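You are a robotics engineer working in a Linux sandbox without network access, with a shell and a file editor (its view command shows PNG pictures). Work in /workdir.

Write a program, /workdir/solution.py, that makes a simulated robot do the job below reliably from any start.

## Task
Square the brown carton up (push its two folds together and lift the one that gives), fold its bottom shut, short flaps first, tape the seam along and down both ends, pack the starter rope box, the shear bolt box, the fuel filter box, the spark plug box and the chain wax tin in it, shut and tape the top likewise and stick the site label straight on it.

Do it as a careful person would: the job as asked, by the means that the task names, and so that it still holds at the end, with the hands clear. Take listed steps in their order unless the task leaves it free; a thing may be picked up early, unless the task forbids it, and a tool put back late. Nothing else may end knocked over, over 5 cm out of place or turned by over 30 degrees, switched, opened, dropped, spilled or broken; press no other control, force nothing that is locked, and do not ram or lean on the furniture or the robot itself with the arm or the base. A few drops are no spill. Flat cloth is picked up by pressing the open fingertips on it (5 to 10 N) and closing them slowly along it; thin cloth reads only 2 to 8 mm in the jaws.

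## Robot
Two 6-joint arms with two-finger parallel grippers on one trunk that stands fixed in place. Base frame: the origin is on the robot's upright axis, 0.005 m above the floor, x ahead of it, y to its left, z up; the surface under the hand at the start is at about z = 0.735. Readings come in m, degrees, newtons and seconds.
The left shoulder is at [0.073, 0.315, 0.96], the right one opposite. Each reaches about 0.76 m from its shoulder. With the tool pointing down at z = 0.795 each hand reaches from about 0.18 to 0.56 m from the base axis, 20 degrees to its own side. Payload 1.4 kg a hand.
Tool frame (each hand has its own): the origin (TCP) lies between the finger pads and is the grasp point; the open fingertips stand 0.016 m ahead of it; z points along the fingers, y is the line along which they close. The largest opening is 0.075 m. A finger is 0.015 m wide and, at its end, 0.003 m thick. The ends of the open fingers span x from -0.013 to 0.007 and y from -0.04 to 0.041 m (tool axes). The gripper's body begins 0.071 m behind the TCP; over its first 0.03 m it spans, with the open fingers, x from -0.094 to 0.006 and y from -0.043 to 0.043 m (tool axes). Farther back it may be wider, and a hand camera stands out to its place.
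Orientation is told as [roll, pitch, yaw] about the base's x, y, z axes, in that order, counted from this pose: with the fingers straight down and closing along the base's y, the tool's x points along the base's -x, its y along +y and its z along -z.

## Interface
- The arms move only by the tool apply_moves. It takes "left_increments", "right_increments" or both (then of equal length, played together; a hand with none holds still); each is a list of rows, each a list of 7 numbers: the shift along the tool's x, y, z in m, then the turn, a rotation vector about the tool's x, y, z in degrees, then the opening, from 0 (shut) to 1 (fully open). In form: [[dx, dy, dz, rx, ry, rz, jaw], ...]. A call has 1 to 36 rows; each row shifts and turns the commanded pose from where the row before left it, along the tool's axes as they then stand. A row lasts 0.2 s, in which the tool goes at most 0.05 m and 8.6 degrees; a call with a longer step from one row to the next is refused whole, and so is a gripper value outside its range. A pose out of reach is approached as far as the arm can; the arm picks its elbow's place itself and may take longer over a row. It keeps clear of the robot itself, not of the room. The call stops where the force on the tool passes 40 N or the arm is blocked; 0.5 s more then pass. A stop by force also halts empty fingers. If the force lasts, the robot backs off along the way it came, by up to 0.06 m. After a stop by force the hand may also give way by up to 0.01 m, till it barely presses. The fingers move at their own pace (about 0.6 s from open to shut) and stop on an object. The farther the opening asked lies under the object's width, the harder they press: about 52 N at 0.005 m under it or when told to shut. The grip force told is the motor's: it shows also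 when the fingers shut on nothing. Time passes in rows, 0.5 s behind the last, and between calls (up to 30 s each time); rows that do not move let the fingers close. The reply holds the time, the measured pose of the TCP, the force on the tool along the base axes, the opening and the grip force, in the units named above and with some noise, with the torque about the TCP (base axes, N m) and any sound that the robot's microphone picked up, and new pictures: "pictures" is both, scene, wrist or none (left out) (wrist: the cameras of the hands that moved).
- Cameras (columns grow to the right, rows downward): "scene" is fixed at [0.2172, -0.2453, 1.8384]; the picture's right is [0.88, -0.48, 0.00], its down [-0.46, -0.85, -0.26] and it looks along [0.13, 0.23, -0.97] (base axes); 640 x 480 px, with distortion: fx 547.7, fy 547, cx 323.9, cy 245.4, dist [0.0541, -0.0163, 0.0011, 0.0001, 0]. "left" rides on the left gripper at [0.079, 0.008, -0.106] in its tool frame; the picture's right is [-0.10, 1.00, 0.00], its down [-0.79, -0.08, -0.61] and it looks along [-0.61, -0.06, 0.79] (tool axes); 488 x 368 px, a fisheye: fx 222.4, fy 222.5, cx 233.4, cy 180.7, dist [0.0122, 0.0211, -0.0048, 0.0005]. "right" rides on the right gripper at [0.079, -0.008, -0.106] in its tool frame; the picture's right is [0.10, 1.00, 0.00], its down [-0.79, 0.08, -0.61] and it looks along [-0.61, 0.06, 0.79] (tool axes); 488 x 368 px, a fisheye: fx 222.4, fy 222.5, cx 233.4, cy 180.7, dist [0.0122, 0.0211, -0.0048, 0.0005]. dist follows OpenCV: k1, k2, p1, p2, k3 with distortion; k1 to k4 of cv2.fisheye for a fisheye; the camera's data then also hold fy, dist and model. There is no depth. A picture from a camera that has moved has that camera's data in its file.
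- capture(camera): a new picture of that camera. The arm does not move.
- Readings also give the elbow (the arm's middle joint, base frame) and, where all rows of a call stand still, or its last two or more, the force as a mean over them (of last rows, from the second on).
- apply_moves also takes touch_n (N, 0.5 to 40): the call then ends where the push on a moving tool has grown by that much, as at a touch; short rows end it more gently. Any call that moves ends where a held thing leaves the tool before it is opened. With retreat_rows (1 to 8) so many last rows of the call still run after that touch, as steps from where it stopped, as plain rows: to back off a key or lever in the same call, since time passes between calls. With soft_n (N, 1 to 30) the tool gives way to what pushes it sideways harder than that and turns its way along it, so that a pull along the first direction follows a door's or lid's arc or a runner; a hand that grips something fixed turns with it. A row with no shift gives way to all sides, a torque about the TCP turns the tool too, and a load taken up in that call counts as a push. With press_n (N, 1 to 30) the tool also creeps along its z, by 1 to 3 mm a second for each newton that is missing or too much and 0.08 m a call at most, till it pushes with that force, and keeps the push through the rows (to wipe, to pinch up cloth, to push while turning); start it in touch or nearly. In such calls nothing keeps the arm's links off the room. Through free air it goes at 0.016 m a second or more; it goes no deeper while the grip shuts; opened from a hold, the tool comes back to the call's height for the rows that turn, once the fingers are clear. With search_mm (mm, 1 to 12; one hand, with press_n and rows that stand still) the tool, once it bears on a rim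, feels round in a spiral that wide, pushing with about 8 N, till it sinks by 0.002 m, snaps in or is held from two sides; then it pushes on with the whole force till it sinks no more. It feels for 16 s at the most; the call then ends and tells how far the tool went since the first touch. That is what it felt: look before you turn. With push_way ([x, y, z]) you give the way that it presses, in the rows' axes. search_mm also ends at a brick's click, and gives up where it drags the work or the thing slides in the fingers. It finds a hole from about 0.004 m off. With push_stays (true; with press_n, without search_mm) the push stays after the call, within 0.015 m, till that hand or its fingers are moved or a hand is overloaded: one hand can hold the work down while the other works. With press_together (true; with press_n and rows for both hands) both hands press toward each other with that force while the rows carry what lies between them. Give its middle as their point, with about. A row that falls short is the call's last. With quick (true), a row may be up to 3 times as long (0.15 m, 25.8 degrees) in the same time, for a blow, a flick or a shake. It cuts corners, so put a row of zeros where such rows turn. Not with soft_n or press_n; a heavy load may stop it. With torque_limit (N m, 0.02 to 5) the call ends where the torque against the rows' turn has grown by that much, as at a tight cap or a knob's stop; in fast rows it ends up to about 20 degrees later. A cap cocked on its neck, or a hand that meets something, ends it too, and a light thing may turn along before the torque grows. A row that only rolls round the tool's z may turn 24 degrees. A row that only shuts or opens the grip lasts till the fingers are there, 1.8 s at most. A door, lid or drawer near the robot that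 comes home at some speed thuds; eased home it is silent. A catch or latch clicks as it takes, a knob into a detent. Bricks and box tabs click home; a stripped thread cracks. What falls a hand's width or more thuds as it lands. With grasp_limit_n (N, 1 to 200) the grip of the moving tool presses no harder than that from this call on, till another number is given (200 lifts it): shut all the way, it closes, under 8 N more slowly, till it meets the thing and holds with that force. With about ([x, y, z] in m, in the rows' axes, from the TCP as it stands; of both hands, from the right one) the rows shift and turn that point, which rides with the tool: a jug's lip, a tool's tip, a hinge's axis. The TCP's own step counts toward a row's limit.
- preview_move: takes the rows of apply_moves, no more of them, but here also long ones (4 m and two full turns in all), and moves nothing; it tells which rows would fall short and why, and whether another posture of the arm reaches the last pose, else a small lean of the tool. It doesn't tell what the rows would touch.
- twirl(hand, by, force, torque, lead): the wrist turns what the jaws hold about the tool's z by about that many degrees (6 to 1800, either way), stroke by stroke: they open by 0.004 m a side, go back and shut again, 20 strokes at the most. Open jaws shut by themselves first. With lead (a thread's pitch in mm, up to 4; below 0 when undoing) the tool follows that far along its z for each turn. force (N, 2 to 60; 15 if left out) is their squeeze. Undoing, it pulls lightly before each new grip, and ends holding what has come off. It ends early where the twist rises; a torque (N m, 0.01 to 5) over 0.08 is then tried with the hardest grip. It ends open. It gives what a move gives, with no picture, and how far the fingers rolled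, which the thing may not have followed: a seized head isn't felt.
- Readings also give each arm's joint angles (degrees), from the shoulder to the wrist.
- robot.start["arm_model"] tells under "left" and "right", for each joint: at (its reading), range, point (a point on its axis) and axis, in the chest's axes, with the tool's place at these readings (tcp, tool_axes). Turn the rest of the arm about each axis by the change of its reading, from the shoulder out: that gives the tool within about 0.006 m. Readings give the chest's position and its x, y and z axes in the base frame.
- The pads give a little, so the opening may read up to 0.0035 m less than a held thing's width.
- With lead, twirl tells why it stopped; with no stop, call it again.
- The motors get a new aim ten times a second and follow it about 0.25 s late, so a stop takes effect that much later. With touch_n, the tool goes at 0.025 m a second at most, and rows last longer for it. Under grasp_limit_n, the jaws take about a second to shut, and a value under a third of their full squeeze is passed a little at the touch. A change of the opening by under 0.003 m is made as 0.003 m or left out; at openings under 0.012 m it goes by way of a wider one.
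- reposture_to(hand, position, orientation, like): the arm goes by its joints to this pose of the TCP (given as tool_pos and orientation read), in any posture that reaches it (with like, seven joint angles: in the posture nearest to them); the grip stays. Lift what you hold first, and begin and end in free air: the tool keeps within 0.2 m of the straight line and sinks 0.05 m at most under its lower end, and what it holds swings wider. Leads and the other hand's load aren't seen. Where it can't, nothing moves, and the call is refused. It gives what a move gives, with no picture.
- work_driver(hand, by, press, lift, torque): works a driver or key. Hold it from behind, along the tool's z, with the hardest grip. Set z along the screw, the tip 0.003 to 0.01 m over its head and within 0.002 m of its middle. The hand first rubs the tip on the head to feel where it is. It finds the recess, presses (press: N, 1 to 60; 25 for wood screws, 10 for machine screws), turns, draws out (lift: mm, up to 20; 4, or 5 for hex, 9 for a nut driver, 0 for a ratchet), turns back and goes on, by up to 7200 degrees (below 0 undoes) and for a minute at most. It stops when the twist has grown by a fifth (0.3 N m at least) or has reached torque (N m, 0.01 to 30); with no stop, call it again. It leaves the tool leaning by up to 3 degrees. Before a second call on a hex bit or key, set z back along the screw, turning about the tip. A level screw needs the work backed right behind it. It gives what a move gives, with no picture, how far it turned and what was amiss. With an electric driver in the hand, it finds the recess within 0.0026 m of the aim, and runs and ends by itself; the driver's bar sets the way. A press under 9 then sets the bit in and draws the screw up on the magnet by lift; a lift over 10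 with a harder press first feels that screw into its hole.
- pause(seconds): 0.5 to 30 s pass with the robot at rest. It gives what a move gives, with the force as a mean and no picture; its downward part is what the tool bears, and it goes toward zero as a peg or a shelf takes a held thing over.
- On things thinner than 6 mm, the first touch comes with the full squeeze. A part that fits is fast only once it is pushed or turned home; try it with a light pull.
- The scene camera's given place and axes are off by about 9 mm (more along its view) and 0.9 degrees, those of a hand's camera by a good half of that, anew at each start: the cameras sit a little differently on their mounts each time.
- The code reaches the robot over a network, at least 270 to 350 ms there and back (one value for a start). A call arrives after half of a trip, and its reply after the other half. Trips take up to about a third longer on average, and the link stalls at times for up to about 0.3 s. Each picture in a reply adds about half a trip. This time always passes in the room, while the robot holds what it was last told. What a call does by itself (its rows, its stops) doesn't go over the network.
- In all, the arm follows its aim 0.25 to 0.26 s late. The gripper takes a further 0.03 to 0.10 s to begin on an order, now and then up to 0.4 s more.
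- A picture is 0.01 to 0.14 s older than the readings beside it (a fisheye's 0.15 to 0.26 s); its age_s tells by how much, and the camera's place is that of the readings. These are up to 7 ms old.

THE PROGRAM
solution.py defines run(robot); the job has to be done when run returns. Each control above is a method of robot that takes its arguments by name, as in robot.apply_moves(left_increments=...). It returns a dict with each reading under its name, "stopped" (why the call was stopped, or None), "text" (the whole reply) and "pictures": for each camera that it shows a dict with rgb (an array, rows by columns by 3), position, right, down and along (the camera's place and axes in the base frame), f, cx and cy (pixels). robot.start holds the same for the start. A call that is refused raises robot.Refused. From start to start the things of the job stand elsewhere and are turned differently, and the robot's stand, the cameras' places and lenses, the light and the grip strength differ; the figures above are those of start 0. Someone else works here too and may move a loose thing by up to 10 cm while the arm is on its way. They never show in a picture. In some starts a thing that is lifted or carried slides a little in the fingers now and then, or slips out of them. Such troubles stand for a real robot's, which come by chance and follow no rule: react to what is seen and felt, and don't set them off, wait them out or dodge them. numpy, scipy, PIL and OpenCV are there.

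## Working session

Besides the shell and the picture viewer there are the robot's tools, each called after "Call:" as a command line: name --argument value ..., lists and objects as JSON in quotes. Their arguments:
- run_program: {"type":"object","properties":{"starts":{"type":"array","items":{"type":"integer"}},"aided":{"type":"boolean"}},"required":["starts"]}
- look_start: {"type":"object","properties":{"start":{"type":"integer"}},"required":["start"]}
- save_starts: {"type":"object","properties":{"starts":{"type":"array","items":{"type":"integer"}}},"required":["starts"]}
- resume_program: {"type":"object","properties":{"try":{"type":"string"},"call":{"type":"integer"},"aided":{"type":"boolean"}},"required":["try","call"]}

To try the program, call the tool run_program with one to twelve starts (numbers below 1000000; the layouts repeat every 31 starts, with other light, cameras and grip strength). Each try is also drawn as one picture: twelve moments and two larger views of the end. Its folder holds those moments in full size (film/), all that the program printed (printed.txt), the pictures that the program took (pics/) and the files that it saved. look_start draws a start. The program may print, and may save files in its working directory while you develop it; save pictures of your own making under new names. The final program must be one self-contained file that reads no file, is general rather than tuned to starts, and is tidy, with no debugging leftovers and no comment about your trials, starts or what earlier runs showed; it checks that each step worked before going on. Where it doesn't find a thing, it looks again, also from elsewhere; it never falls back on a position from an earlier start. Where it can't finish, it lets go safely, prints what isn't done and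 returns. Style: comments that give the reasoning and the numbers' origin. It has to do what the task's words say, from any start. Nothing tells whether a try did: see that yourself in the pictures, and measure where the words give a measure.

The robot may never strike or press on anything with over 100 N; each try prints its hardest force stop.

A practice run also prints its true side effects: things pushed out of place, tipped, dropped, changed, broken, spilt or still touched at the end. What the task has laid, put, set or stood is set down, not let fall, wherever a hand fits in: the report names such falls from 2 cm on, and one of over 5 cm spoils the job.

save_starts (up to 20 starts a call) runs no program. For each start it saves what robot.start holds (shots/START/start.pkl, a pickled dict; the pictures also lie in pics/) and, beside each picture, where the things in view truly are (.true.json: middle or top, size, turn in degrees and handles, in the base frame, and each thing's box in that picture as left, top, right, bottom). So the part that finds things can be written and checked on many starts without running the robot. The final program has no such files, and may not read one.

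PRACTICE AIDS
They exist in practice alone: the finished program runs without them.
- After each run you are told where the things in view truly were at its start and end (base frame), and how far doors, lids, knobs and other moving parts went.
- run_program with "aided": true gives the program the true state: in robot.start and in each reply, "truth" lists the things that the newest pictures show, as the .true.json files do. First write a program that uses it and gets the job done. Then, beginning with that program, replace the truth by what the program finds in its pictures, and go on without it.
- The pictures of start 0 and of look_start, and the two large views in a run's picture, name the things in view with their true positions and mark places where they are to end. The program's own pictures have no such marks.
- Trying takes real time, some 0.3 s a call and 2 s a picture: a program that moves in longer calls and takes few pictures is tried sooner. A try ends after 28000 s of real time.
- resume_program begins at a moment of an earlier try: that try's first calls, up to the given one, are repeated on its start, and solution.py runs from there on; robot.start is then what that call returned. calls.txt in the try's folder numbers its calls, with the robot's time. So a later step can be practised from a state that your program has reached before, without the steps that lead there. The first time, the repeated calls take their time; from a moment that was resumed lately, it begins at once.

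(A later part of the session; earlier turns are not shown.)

```bash
cd /workdir && wc src/* && cat src/a_geometry.py src/b_motion.py
```

```text
  168   823  6174 src/a_geometry.py
  194  1172  9418 src/b_motion.py
  172  1150  9052 src/c_cameras.py
  172  1138  8122 src/d_shapes.py
  173  1135  8960 src/e_sight.py
  193  1095  8782 src/f_things.py
  274  1570 13425 src/g_bench.py
  130   633  5478 src/h_carrying.py
  166  1189  8481 src/i_squaring.py
  192  1241  9752 src/j_spots.py
   57   381  2772 src/k_flaps.py
   31   110  1125 src/z_run.py
 1922 11637 91541 total
"""Square up a carton, fold and tape its bottom, pack it, fold and tape its top, label it.

Lengths are in metres, angles in degrees, forces in newtons; a pose is a 4 x 4 matrix. Places are
told in the table frame: the base frame, raised so that the table's top is at z = 0.
"""
import copy
import itertools
from collections import namedtuple

import cv2
import numpy as np
from scipy.linalg import block_diag
from scipy.sparse import coo_matrix
from scipy.sparse.csgraph import connected_components, dijkstra
from scipy.spatial.transform import Rotation


class Failed(Exception):
    """A step did not do what it should."""


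# ---------------------------------------------------------------- geometry

X, Y, Z = np.eye(3)
inv = np.linalg.inv


def cos(degrees):
    return np.cos(np.radians(degrees))


def sin(degrees):
    return np.sin(np.radians(degrees))


def norm(v):
    return np.linalg.norm(v, axis=-1)


def unit(v):
    return v / np.maximum(norm(v), 1e-12)[..., None]


def wrap(degrees, period=360):
    return (degrees + period / 2) % period - period / 2


def shift(x=0.0, y=0.0, z=0.0):
    pose = np.eye(4)
    pose[:3, 3] = x, y, z
    return pose


def turn(axis, degrees):
    """A turn about X, Y or Z; an array of angles gives an array of poses."""
    i, j = (np.argmax(axis) + [1, 2]) % 3
    pose = np.zeros(np.shape(degrees) + (4, 4)) + np.eye(4)
    pose[..., i, i] = pose[..., j, j] = cos(degrees)
    pose[..., j, i] = sin(degrees)
    pose[..., i, j] = -pose[..., j, i]
    return pose


def nudge(change):
    """The pose for a shift and a rotation vector, six numbers in all."""
    pose = shift(*change[:3])
    pose[:3, :3] = Rotation.from_rotvec(change[3:6], degrees=True).as_matrix()
    return pose


def change_of(a, b):
    """The six numbers for which a @ nudge(...) is b."""
    step = inv(a) @ b
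    return np.r_[step[:3, 3], Rotation.from_matrix(step[:3, :3]).as_rotvec(degrees=True)]


def between(a, b, share):
    return a @ nudge(change_of(a, b) * share)


def placed(x, y, z, yaw):
    return shift(x, y, z) @ turn(Z, yaw)


def yaw_of(pose):
    return np.degrees(np.arctan2(pose[..., 1, 0], pose[..., 0, 0]))


def upright(pose):
    """The pose on the table under one that is nearly level."""
    return placed(*pose[:2, 3], 0, yaw_of(pose))


def apply(pose, points):
    return np.asarray(points, float) @ pose[:3, :3].T + pose[:3, 3]


# ---------------------------------------------------------------- the arms' kinematics

# Sizes and ranges are those of robot.start["arm_model"]. Its third joint never moves and is left
# out; the forearm is cranked against the elbow's reading.
SIDES = {"left": 1, "right": -1}
UPPER_ARM, FOREARM, WRIST_LINK, CRANK = 0.264, 0.2522, 0.0738, 13.76
WRIST_TO_TCP = np.array([0.044, 0.0, 0.1664])
JOINT_LOW = np.array([-148, -88, 2, -88, 2, -118])
JOINT_HIGH = np.array([173, 118, 175, 88, 178, 118])
TIP = 0.016  # the fingertips stand this far ahead of the TCP
OPENING = 0.075


class Chain:
    """The six moving joints of the arm on one side."""

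    def __init__(self, side, table_height=0.0):
        self.side = side
        self.shoulder = shift(0.06, 0.3 * side, 0.96 - table_height)

    def links(self, q):
        """The frames of the joints and of the tool, for joint angles of shape (..., 6)."""
        q = np.moveaxis(np.asarray(q, float), -1, 0)
        steps = [self.shoulder @ turn(Z, -self.side * q[0]),
                 shift(0.02) @ turn(Y, q[1]),
                 shift(z=UPPER_ARM) @ turn(Y, q[2] - CRANK),
                 shift(z=FOREARM) @ turn(Y, q[3] + CRANK),
                 shift(z=WRIST_LINK) @ turn(X, -self.side * (q[4] - 90)),
                 turn(Z, -self.side * q[5]),
                 shift(*WRIST_TO_TCP)]
        return np.stack(list(itertools.accumulate(steps, np.matmul)), -3)

    def joints_for(self, tool):
        """Joint angles for tool poses, and their margin: degrees to a stop or mm to full stretch."""
        tool = inv(self.shoulder) @ tool
        wrist = tool[..., :3, 3] - tool[..., :3, :3] @ WRIST_TO_TCP
        swing = np.degrees(np.arctan2(wrist[..., 1], wrist[..., 0]))
        local = turn(Z, -swing) @ tool
        slope = np.degrees(np.arctan2(local[..., 0, 2], local[..., 2, 2])) % 360
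        bend = np.degrees(np.arcsin(np.clip(-local[..., 1, 2], -1, 1)))
        roll = np.degrees(np.arctan2(local[..., 1, 0], local[..., 1, 1]))
        out = norm(wrist[..., :2]) - 0.02 - WRIST_LINK * sin(slope)
        up = wrist[..., 2] - WRIST_LINK * cos(slope)
        span = np.hypot(out, up)
        elbow = (span ** 2 - UPPER_ARM ** 2 - FOREARM ** 2) / (2 * UPPER_ARM * FOREARM)
        elbow = np.degrees(np.arccos(np.clip(elbow, -1, 1)))
        lift = np.degrees(np.arctan2(out, up)
                          - np.arctan2(FOREARM * sin(elbow), UPPER_ARM + FOREARM * cos(elbow)))
        q = np.stack([-self.side * swing, lift, elbow + CRANK, slope - lift - elbow - CRANK,
                      90 - self.side * bend, -self.side * roll], -1)
        margin = np.minimum(q - JOINT_LOW, JOINT_HIGH - q).min(-1)
        return q, np.minimum(margin, (UPPER_ARM + FOREARM - span) * 1000)

    def torques(self, frames, point, force):
        """The joint torques that a force at a point gives."""
        axes = frames[range(6), :3, [2, 1, 1, 1, 0, 2]]
        axes[[0, 4, 5]] *= -self.side
        return (axes * np.cross(point - frames[:6, :3, 3], force)).sum(-1)

    def own_weight(self, frames):
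        """Joint torques from the links' weights (estimated from their sizes), at their middles."""
        ends = frames[:, :3, 3]
        middles = np.vstack([(ends[1:5] + ends[2:6]) / 2, apply(frames[5], [0.015, 0, 0.075])])
        weights = np.array([12.7, 9.8, 4.4, 3.9, 6.9])
        return np.tril(self.torques(frames, middles[:, None], -weights[:, None, None] * Z), 1).sum(0)


def hand(point, yaw=0.0, pitch=0.0, lean=0.0):
    """The tool pose with the fingertips at a point. From straight down, the fingers are swung to
    the left by lean, forward by pitch, and the whole is turned about the upright by yaw."""
    return placed(*point, yaw) @ turn(Y, -pitch) @ turn(X, lean) @ turn(Y, 180) @ shift(z=-TIP)


# ---------------------------------------------------------------- moving the arms

# The joints give like springs (degrees per N m, from 80 and 10 N m per radian), and friction makes
# them trail their command by TRAIL. Unseen by the motors, the links bend by a further 7 % of that
# give and the gears have a little play. All this is fed forward, so that a hand gets to where it
# is sent and pushes there with the force that is asked.
GIVE = np.degrees(1 / np.array([80, 80, 80, 10, 10, 10]))
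TRAIL = np.array([0.2, 0.68, 0.6, 0.46, 0.41, 0.37])
BEND, PLAY = 0.07 * GIVE, 0.12
SWEEP = np.array([1.7, 1.7, 1.4, 1, 1, 1])  # how far a degree of each joint moves the hand
NO_FORCE = np.zeros(3)
FINGERTIP = TIP * Z

# Where a hand is to go: the tool's pose, the jaws' gap (None keeps it), the force that it is to
# exert there and the point of the tool frame that exerts it.
Aim = namedtuple("Aim", "pose gap force at", defaults=(None, NO_FORCE, FINGERTIP))
# What a hand carries: its weight, and its centre of mass, pose and shape in the tool frame.
Load = namedtuple("Load", "thing weight centre seat blocks balls",
                  defaults=(None, 0.0, FINGERTIP, None, (), np.zeros((0, 4))))


class Arm(Chain):
    """One arm: what it was last told, what it reads, and how its readings are off."""

    def __init__(self, name, reply):
        super().__init__(SIDES[name], 0.74)  # good to a centimetre; the survey measures it
        self.name = name
        self.zero_error = np.zeros(6)
        self.heading = np.zeros(6)  # the way each joint last went, from -1 to 1
        self.load = Load()
        self.read(reply)
        self.command = self.read_pose
        self.mount = inv(self.read_pose) @ camera_pose(reply["pictures"][name])
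        self.aim = Aim(self.links(self.read_joints)[-1], OPENING)
        self.grey = None  # the table's colour in this hand's camera
        self.motor_aim = self.read_joints

    def read(self, reply):
        self.read_pose = shift(*reply[self.name + "_tool_pos"])
        turned = Rotation.from_euler("xyz", reply[self.name + "_orientation"], degrees=True)
        self.read_pose[:3, :3] = turned.as_matrix() * [-1, 1, -1]
        self.read_joints = np.delete(reply[self.name + "_joint angles"], 2)
        self.gap = reply[self.name + "_finger_gap"]
        self.felt = np.array(reply[self.name + "_force"])

    def strain(self, q, aim):
        """The joint torques from load and push, and the joints' unread bending with them."""
        frames = self.links(q)
        outer = (self.torques(frames, apply(frames[-1], aim.at), -aim.force)
                 + self.torques(frames, apply(frames[-1], self.load.centre),
                           -self.load.weight * Z))
        total = outer + self.own_weight(frames)
        # The play is taken up the way the torque goes; an unloaded link lags behind its motor.
        return outer, BEND * total + PLAY * np.tanh(total * GIVE * 9 - self.heading * 2)

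    @property
    def joints(self):
        q = self.read_joints + self.zero_error
        return q + self.strain(q, self.aim)[1]

    @property
    def pose(self):
        return self.links(self.joints)[-1]

    @property
    def tip(self):
        return apply(self.pose, FINGERTIP)

    @property
    def miss(self):
        """How far the point that it works with is from its aim."""
        return apply(self.pose, self.aim.at) - apply(self.aim.pose, self.aim.at)

    def command_for(self, aim):
        q, margin = self.joints_for(aim.pose)
        if margin < -4:  # more than any zero error could make up for
            raise Failed(f"the {self.name} hand cannot reach that far")
        outer, bent = self.strain(q, aim)
        q = q - self.zero_error - GIVE * outer
        self.heading = np.clip(self.heading + (q - self.motor_aim) / 0.12, -1, 1)
        self.motor_aim = q
        # The elbow is kept a little bent: stretched, it could go over to the other side.
        q = np.clip(q - bent + TRAIL * self.heading, JOINT_LOW + [1, 1, 18, 1, 1, 1], JOINT_HIGH - 1)
        return Chain(self.side).links(q)[-1]


def blend(a, b, share):
    """An aim part of the way from a to b; b's point of action goes along a straight line."""
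    at = shift(*b.at)
    return Aim(between(a.pose @ at, b.pose @ at, share) @ inv(at), b.gap,
               a.force + (b.force - a.force) * share, b.at)


def rows_needed(a, b, step, swing):
    change = change_of(a, b)
    return int(max(norm(change[:3]) / step, norm(change[3:]) / swing) + 0.999)


def eased(routes):
    """Joint angles, row by row, along lines from each arm's aim through its route."""
    routes = {arm: np.array([arm.joints_for(arm.aim.pose)[0], *route]) for arm, route in routes.items()}
    along = {arm: np.r_[0, np.cumsum(norm(np.diff(route, axis=0) * SWEEP))]
             for arm, route in routes.items()}
    count = int(max(way[-1] for way in along.values()) / 9) + 4
    shares = np.cumsum(np.minimum(np.minimum(np.arange(count) + 1, count - np.arange(count)), 4))
    return {arm: np.transpose([np.interp(shares / shares[-1] * along[arm][-1], along[arm], column)
                               for column in route.T]) for arm, route in routes.items()}


class Rig:
    """The robot with both its arms."""

    def __init__(self, robot):
        self.robot = robot
        self.left, self.right = self.arms = [Arm(name, robot.start) for name in SIDES]

    def call(self, control, **arguments):
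        try:
            reply = getattr(self.robot, control)(**arguments)
        except self.robot.Refused as refusal:
            raise Failed(f"{control} was refused: {refusal}") from refusal
        for arm in self.arms:
            arm.read(reply)
        return reply

    def move(self, paths, speed=0.12, rest=0, **options):
        """Take arms through their lists of aims, in step with each other, and then stand still
        for some rows. Returns the last reply, with all that was heard on the way."""
        rows = {arm: [] for arm in paths}
        before = {arm: (arm.aim, arm.command) for arm in paths}
        try:
            for k in range(max(map(len, paths.values())) + rest):
                self.add_rows(rows, {arm: path[min(k, len(path) - 1)]
                                     for arm, path in paths.items()}, speed)
        except Failed:
            for arm in paths:
                arm.aim, arm.command = before[arm]
            raise
        heard, count = "", max(map(len, rows.values()))
        for first in range(0, count, 36):
            part = {arm.name + "_increments": rows[arm][first:first + 36] for arm in paths}
            reply = self.call("apply_moves", **part, **options)
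            heard += str(reply.get("heard") or "")
            if reply["stopped"] or any("out of reach" in key for key in reply):
                self.lose_track(paths)
                raise Failed(f"a move ended early ({reply['stopped'] or 'out of reach'})")
        return dict(reply, heard=heard)

    @staticmethod
    def add_rows(rows, goals, speed):
        """Rows of 0.2 s to the goals; a turn counts as a shift 0.2 m from its axis, and a force
        builds up by 2 N a row at most."""
        starts = {arm: arm.aim for arm in goals}
        count = max(max(rows_needed(arm.aim.pose, goal.pose, 0.2 * speed, np.degrees(speed)),
                        int(norm(goal.force - arm.aim.force) / 2), 1)
                    for arm, goal in goals.items())
        for k in range(count):
            commands = {}
            for arm, goal in goals.items():
                goal = goal._replace(gap=arm.aim.gap if goal.gap is None else goal.gap)
                arm.aim = blend(starts[arm], goal, (k + 1) / count)
                commands[arm] = arm.command_for(arm.aim)
            parts = max(1, *(rows_needed(arm.command, commands[arm], 0.049, 8.5) for arm in goals))
            for arm, command in commands.items():
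                poses = [between(arm.command, command, n / parts) for n in range(parts + 1)]
                rows[arm] += [[*change_of(a, b).tolist(), float(arm.aim.gap / OPENING)]
                              for a, b in zip(poses, poses[1:])]
                arm.command = command

    def lose_track(self, arms):
        """After a broken-off call the command is unknown; going to the pose as read sets it."""
        for arm in arms:
            pose = arm.command = arm.read_pose
            angles = Rotation.from_matrix(pose[:3, :3] * [-1, 1, -1]).as_euler("xyz", degrees=True)
            try:
                self.call("reposture_to", hand=arm.name, position=pose[:3, 3].tolist(),
                          orientation=angles.tolist())
            except Failed:
                pass  # a stop by force has itself put the command there
            arm.aim = Aim(arm.pose, arm.aim.gap)

    def swing(self, ways, gap=None):
        """Take arms through joint angles, one set of them a row."""
        return self.move({arm: [Aim(pose, gap) for pose in arm.links(way)[:, -1]]
                          for arm, way in ways.items()}, speed=0.5)

    def look(self, arms=None):
        """New views from the hands' cameras. A picture is up to 0.26 s old and the arm trails by
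        as much again, so the arms first stand still."""
        arms = arms or self.arms
        reply = self.move({arm: [arm.aim] for arm in arms}, pictures="wrist")
        return [View(reply["pictures"][arm.name], arm, self.arms) for arm in arms]
```

```bash
cd /workdir && cat src/d_shapes.py src/f_things.py
```

```text
# ---------------------------------------------------------------- shapes (measured in pictures)

def prism(outline, low, high):
    """The four-cornered faces of an upright prism over a convex outline."""
    count = len(outline)
    rings = [np.c_[outline, np.full(count, z)] for z in (low, high)]
    faces = [[rings[0][i - 1], rings[0][i], rings[1][i], rings[1][i - 1]] for i in range(count)]
    faces += [ring[[i, i + 1, -i - 2, -i - 1]] for ring in rings for i in range(count // 2 - 1)]
    return np.array(faces)


def rectangle(x0, x1, y0, y1):
    return np.array([[x0, y0], [x1, y0], [x1, y1], [x0, y1]])


def circle(x, y, radius, count=12):
    angles = np.arange(count) * 360 / count
    return np.c_[x + radius * cos(angles), y + radius * sin(angles)]


def sheet(x0, x1, y0, y1, z=0.0):
    return np.c_[rectangle(x0, x1, y0, y1), np.full(4, z)][None]


def block(x0, x1, y0, y1, z0, z1, pose=np.eye(4)):
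    """An obstacle: the pose of its middle and its half sizes."""
    low, high = np.array([x0, y0, z0]), np.array([x1, y1, z1])
    return pose @ shift(*(low + high) / 2), (high - low) / 2


def balls_along(a, b, radius, spacing=None):
    count = int(norm(np.subtract(b, a)) / (spacing or radius)) + 2
    return np.c_[np.linspace(a, b, count), np.full(count, radius)]


def balls_round(faces, spacing=0.02):
    """Small balls along the faces' edges."""
    balls = [balls_along(face[i - 1], face[i], 0.001, spacing) for face in faces for i in range(4)]
    return np.unique(np.vstack(balls).round(4), axis=0)


def balls_on(blocks):
    cube = prism(rectangle(-1, 1, -1, 1), -1, 1)[:4]
    return balls_round(np.vstack([apply(pose, cube * half) for pose, half in blocks]), 0.03)


def moved(pose, balls):
    """Balls (x, y, z, radius) carried by one pose or by each of an array of poses."""
    centres = balls[:, :3] @ pose[..., :3, :3].mT + pose[..., None, :3, 3]
    return np.concatenate([centres, np.broadcast_to(balls[:, 3:], centres[..., :1].shape)], -1)


def distance_to(blocks, balls):
    """The least gap between any of the blocks and each set of balls."""
    least = np.ones(balls.shape[:-2])
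    for pose, half in blocks:
        out = np.abs((balls[..., :3] - pose[:3, 3]) @ pose[:3, :3]) - half
        gaps = norm(np.maximum(out, 0)) + np.minimum(out.max(-1), 0) - balls[..., 3]
        least = np.minimum(least, gaps.min(-1))
    return least


# A finger is a wedge: its sections' height over the tip, extent along -x, and thickness.
FINGER = np.vstack([sheet(-width, 0.006, 0, thick, TIP - height) for height, width, thick in [
    (0, 0.009, 0.003), (0.01, 0.016, 0.004), (0.02, 0.025, 0.006), (0.03, 0.035, 0.009),
    (0.042, 0.047, 0.015), (0.055, 0.062, 0.022), (0.07, 0.088, 0.032)]])
PALM = prism(circle(-0.044, 0, 0.052), TIP - 0.1, TIP - 0.07)
FINGER_BALLS = balls_round(FINGER, 0.025)
PALM_BALLS = np.vstack([
    balls_round(PALM[:12], 0.03),
    balls_along([-0.044, 0, -0.08], -WRIST_TO_TCP, 0.033),  # motors
    balls_along([-0.01, 0, -0.125], [0.07, 0, -0.125], 0.012),  # the camera's stalk
    [[0.086, 0, -0.115, 0.026]]])  # the camera
# The robot's beam, mast and shoulders, with the distance that it keeps from them.
CHEST = [block(-0.15, 0.17, -0.43, 0.43, 0.03, 0.115), block(-0.12, 0.1, -0.07, 0.07, -0.7, 1),
         block(0, 0.13, 0.24, 0.36, 0, 0.28), block(0, 0.13, -0.36, -0.24, 0, 0.28)]


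def body_balls(frames):
    """Balls that outline palm, wrist and forearm."""
    return np.concatenate([
        moved(frames[..., 6, :, :], PALM_BALLS),
        moved(frames[..., 3, :, :], balls_along([0, 0, 0], WRIST_LINK * Z, 0.042)),
        moved(frames[..., 2, :, :], balls_along([-0.04, 0, 0], FOREARM * Z, 0.042))], -2)


def arm_balls(frames, gap, load=Load()):
    """The same with the fingers and what they hold."""
    finger = FINGER_BALLS + [0, gap / 2, 0, 0]
    front = np.vstack([finger, finger * [1, -1, 1, 1], load.balls])
    return np.concatenate([moved(frames[..., 6, :, :], front), body_balls(frames)], -2)


def arm_blocks(frames, gap, load):
    """An arm as an obstacle for the other one."""
    half = gap / 2
    in_tool = [block(-0.035, 0.006, -half - 0.009, half + 0.009, -0.014, TIP),
               block(-0.065, 0.006, -half - 0.025, half + 0.025, -0.054, -0.014),
               block(-0.096, 0.008, -0.052, 0.052, -0.084, -0.05),
               block(-0.077, -0.011, -0.033, 0.033, -0.2, -0.084),
               block(-0.01, 0.11, -0.025, 0.025, -0.14, -0.09), *load.blocks]
    return ([(frames[6] @ pose, size) for pose, size in in_tool]
            + [block(-0.04, 0.04, -0.04, 0.04, -0.03, length + 0.03, frames[k])
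               for k, length in ((2, FOREARM), (3, WRIST_LINK))])


# The carton: the walls' lengths between their hinges (on the inner faces) and their height, the
# flaps' depth, and the card. Short flaps are hinged one card lower, so that they lie underneath.
LONG, SHORT, HEIGHT, FLAP, CARD = 0.22, 0.15, 0.101, 0.075, 0.004
AJAR = 4.5  # flat, its walls meet at 2 degrees; pictures tell that angle to about 2 degrees


def carton_walls(corner=90.0):
    """Each wall's frame (x along it, y inward, z along the tube) and length, about the middle.
    In order: at -y, +x, +y and -x. corner is the angle at the fold between the last and first."""
    half = LONG / 2 * X, SHORT / 2 * np.array([cos(corner), sin(corner), 0])
    return [(placed(*-half[1], 0), LONG), (placed(*half[0], corner), SHORT),
            (placed(*half[1], 180), LONG), (placed(*-half[0], 180 + corner), SHORT)]


def carton_panels(corner, flaps):
    """Frame, length and depth (along z) of the walls, the four flaps at +z and those at -z."""
    panels = []
    for k, (wall, length) in enumerate(carton_walls(corner)):
        rim = HEIGHT / 2 - CARD * (k % 2)
        panels += [(wall @ shift(z=-rim), length + CARD, 2 * rim)]
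        panels += [(wall @ turn(Y, 180 * end) @ shift(z=rim) @ turn(X, -flaps[k + 4 * end]),
                    length - 0.006, FLAP) for end in (0, 1)]
    return panels


def carton_faces(corner, flaps):
    return np.array([apply(pose, [[-length / 2, y, 0], [length / 2, y, 0],
                                  [length / 2, y, depth], [-length / 2, y, depth]])
                     for pose, length, depth in carton_panels(corner, flaps) for y in (0, -CARD)])


def resting(pose, tilt, faces):
    """The frame of a tilted shape that rests on the table at a pose."""
    return pose @ shift(z=-apply(tilt, faces)[..., 2].min()) @ tilt


# The things to pack: colour and size. The tin is round.
GOODS = {"starter rope box": ("blue", (0.08, 0.054, 0.024)),
         "shear bolt box": ("red", (0.07, 0.048, 0.03)),
         "fuel filter box": ("green", (0.078, 0.04, 0.038)),
         "spark plug box": ("yellow", (0.088, 0.026, 0.026)),
         "chain wax tin": ("orange", (0.054, 0.054, 0.035))}

# The tape gun as it lies on its side plate: x from the handle to the roller, z up from its middle.
GUN_HALF = 0.029
HANDLE_Y = -0.0176
ROLLER, ROLLER_RADIUS = np.array([0.142, -0.051, 0]), 0.012
GUN_HANDLE = prism(rectangle(-0.15, -0.022, HANDLE_Y - 0.011, HANDLE_Y + 0.011), -0.014, 0.013)
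GUN_ROLL = prism(circle(0.039, 0.0075, 0.054), -0.025, 0.024)
GUN_BOXES = [(-0.1535, -0.02, HANDLE_Y - 0.011, HANDLE_Y + 0.011, -GUN_HALF, GUN_HALF),
             (-0.016, 0.094, -0.048, 0.0625, -GUN_HALF, GUN_HALF),
             (0.094, 0.154, -0.063, -0.01, -GUN_HALF, GUN_HALF)]

# The label about its middle, x along it and away from the robot, and the feeder under it.
LABEL_HALF = np.array([0.057, 0.038])
LABEL_SHEET = sheet(-LABEL_HALF[0], LABEL_HALF[0], -LABEL_HALF[1], LABEL_HALF[1])
FEEDER_HEIGHT = 0.0755
FEEDER_BOXES = [(-0.033, 0.085, -0.06, 0.06, -FEEDER_HEIGHT, 0), (-0.057, 0, -0.045, 0.045, -0.015, 0)]

# The table's top about its middle; the leaflet, which leans back, about the middle of its foot.
TABLE_HALF = np.array([0.35, 0.65])
TABLE_TOP = sheet(-TABLE_HALF[0], TABLE_HALF[0], -TABLE_HALF[1], TABLE_HALF[1], -0.003)
LEAFLET_SHEET = apply(turn(Y, -62), sheet(0, 0.3, -0.21, 0.21))
LEAFLET_BOXES = [(0.035 * k, 0.2, -0.21, 0.21, 0, 0.067 * (k + 1)) for k in range(4)]


# ---------------------------------------------------------------- the things on the table

class Thing:
    """A rigid thing that lies on the table: how it looks, the room it takes, and where it is."""

    def __init__(self, name, colour, faces, boxes, yaws, height=0.0, weight=0.0, centre=(0, 0, 0)):
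        self.name, self.colour, self.faces, self.boxes = name, colour, faces, boxes
        self.yaws = yaws  # the ways it may lie
        self.height = height  # of its frame over the table
        self.weight, self.centre = weight, centre
        self.pose = None  # while it is not found yet, in a hand or packed
        self.home = None  # where it was first taken from
        self.arm = None  # the one on its side of the table

    def blocks(self):
        return [] if self.pose is None else [block(*box, self.pose) for box in self.boxes]

    def facing(self, tool):
        return self.pose

    def as_load(self, tool, pose=None):
        """What a tool will carry that grasps the thing where it lies, or holds it at a pose."""
        seat = inv(tool) @ (self.facing(tool) if pose is None else pose)
        blocks = [block(*box, seat) for box in self.boxes]
        return Load(self, self.weight, apply(seat, self.centre), seat, blocks, balls_on(blocks))

    def fit_at(self, views, x, y, yaw):
        def model(v):
            return {self.colour: apply(placed(v[0], v[1], self.height, v[2]), self.faces)}
        return fit(views, model, [x, y, yaw], [0.02, 0.02, 12 if len(self.yaws) > 1 else 1e-3])

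    def take(self, values):
        self.pose = placed(*values[:2], self.height, values[2])

    def accept(self, found):
        """Take a fit's values if it is good; less will do if it only confirms what was believed."""
        stayed = self.pose is not None and norm(found.values[:2] - self.pose[:2, 3]) < 0.012
        good = found.match > (0.4 if stayed else 0.55) and found.shown > 100
        if good:
            self.take(found.values)
        return good

    def refit(self, views):
        """Correct the pose by views in which the thing should be about where it was."""
        return self.accept(self.fit_at(views, *self.pose[:2, 3], yaw_of(self.pose)))

    def fits_on(self, views, free):
        level = self.height + self.faces[..., 2].mean()
        plan = np.where(free, from_above(views, self.colour, level), -1)
        return [self.fit_at(views, x, y, yaw)
                for score, x, y, yaw in likely_places(plan, self.faces, self.yaws)[:3] if score > 0.15]

    def best_fit(self, views, free):
        """Look for the thing where it was and on all the free cells of the ground plan."""
        fits = self.fits_on(views, free)
        if self.pose is not None:
            fits.append(self.fit_at(views, *self.pose[:2, 3], yaw_of(self.pose)))
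        return max(fits, key=lambda found: found.match, default=Fit(np.zeros(3), 0, 0, None))


class Gun(Thing):
    width, grip = 0.022, 200  # of its handle; as hard as the jaws can

    def __init__(self):
        super().__init__("tape gun", "gun", np.vstack([GUN_HANDLE, GUN_ROLL]), GUN_BOXES,
                         range(-110, 71, 10), GUN_HALF, 4.3, (0.015, -0.005, 0))

    @staticmethod
    def grasp(pitch=34):
        """Across the handle, just behind the roll. More pitch would put the camera on the handle."""
        return hand([-0.04 - 0.0012 * max(25 - pitch, 0), HANDLE_Y, -0.015], 0, pitch)

    def grasps(self):
        for pitch in (34, 28, 20, 10, 0):
            yield (34 - pitch) / 3000, [Aim(shift(z=height) @ self.pose @ self.grasp(pitch), 0.05)
                                        for height in (0.08, 0)]


class Good(Thing):
    """One of the things to pack; its frame is in the middle of its foot."""

    grip = 12  # newtons; a light box is spoilt by a hard grip

    def __init__(self, name, colour, size):
        self.size = length, width, height = size
        self.width, self.round = width, length == width
        box = (-length / 2, length / 2, -width / 2, width / 2, 0, height)
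        outline = circle(0, 0, length / 2) if self.round else rectangle(*box[:4])
        super().__init__(name, colour, prism(outline, 0, height), [box],
                         [0] if self.round else range(0, 180, 15), 0.0, 0.7, height / 2 * Z)

    def facing(self, tool):
        """Of its poses that look alike, the one whose y is nearest to the tool's."""
        off = wrap(yaw_of(tool @ turn(Z, 90)) - 90 - yaw_of(self.pose))
        return self.pose @ turn(Z, off if self.round else 180 * (abs(off) > 90))

    def grasp(self, pitch=-3, lean=0):
        """Across its width, half way down. Held off its middle, it would swivel between the pads."""
        return hand([0.012 * sin(pitch), 0, self.size[2] / 2 - 0.001], 0, pitch, lean)

    def grasps(self):
        outward = np.degrees(np.arctan2(*(self.pose - self.arm.shoulder)[1::-1, 3]))
        yaws = outward + np.arange(-75, 76, 25) if self.round else yaw_of(self.pose) + np.array([0, 180])
        for yaw, pitch, lean in itertools.product(yaws, (-5, -2, 1, 5, 12, 24, 36, 48, -12),
                                                  (0, -8, 8, -16, 16)):
            pose = placed(*self.pose[:3, 3], yaw) @ self.grasp(pitch, lean)
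            yield (abs(pitch) / 6000 + abs(lean) / 2000 + abs(wrap(yaw - outward)) / 1e5,
                   [Aim(shift(z=height) @ pose, min(self.width + 0.022, OPENING)) for height in (0.06, 0.03, 0)])


class Carton(Thing):
    """The carton, with its frame on the table under its middle. It changes shape: corner is the
    angle between its walls, flaps how far each is folded in, and tilt how it rests."""

    name, colour, yaws, height, pose = "carton", "card", range(-135, -40, 5), 0.0, None

    def __init__(self):
        self.corner, self.flaps, self.tilt = 2.0, np.zeros(8), turn(X, 90)
        self.taped = False  # whether the flaps at +z are

    def at(self, pose):
        """A likeness of the carton at another pose."""
        other = copy.deepcopy(self)
        other.pose = pose
        return other

    def become(self, other):
        vars(self).update(vars(other))

    def tipped(self, goal):
        """Its likeness after a quarter turn away from the robot. When it then stands, its ends are
        renamed so that +z is up."""
        other = self.at(goal)
        other.tilt = (turn(Y, 90) @ inv(ahead(self.pose)) @ self.pose @ self.tilt).round()
        if other.tilt[2, 2] < 0:
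            other.tilt, other.flaps = other.tilt @ turn(Y, 180), np.roll(self.flaps, 4)
            other.corner, other.taped = 180 - self.corner, False
        if other.tilt[2, 2] > 0:
            other.pose, other.tilt = goal @ other.tilt, np.eye(4)
        other.yaws = yaw_of(other.pose) + np.arange(-40, 41, 8)
        return other

    def shape(self, corner, flaps):
        faces = apply(self.tilt, carton_faces(corner, flaps))
        return faces - faces[..., 2].min() * Z

    @property
    def faces(self):
        return self.shape(self.corner, self.flaps)

    @property
    def boxes(self):
        return [np.c_[self.faces.min((0, 1)), self.faces.max((0, 1))].ravel()]

    @property
    def body(self):
        """The frame in its middle."""
        return resting(self.pose, self.tilt, carton_faces(self.corner, self.flaps))

    @property
    def top(self):
        """The frame between the hinges of the standing carton's upper long flaps."""
        return self.body @ shift(z=HEIGHT / 2)

    def blocks(self):
        if self.pose is None:
            return []
        return [block(-length / 2, length / 2, -CARD, 0, 0, depth, self.body @ pose)
                for pose, length, depth in carton_panels(self.corner, self.flaps)]

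    def fit_at(self, views, x, y, yaw):
        def model(v):
            return {"card": apply(placed(v[0], v[1], 0, v[2]),
                                  self.shape(v[3], np.r_[v[4:], self.flaps[4:]]))}
        return fit(views, model, [x, y, yaw, self.corner, *self.flaps[:4]],
                   [0.03, 0.03, 10, 10, *np.where(self.taped, 0.01, 2 + self.flaps[:4] / 10)], FROM_AFAR)

    def take(self, values):
        super().take(values)
        self.corner, self.flaps[:4] = values[3] if values[3] > AJAR else 2.0, values[4:]
        self.yaws = values[2] + np.arange(-80, 81, 8)

    def fits_on(self, views, free):
        """Until it is tipped up, it may have opened by any angle."""
        believed, fits = self.corner, []
        opening = self.pose is not None and np.allclose(self.tilt, turn(X, 90))
        for self.corner in (2, 25, 55, 85) if opening else [believed]:
            fits += super().fits_on(views, free)
            fits += [self.fit_at(views, *self.pose[:2, 3], yaw_of(self.pose))] if opening else []
        self.corner = believed
        return fits
```

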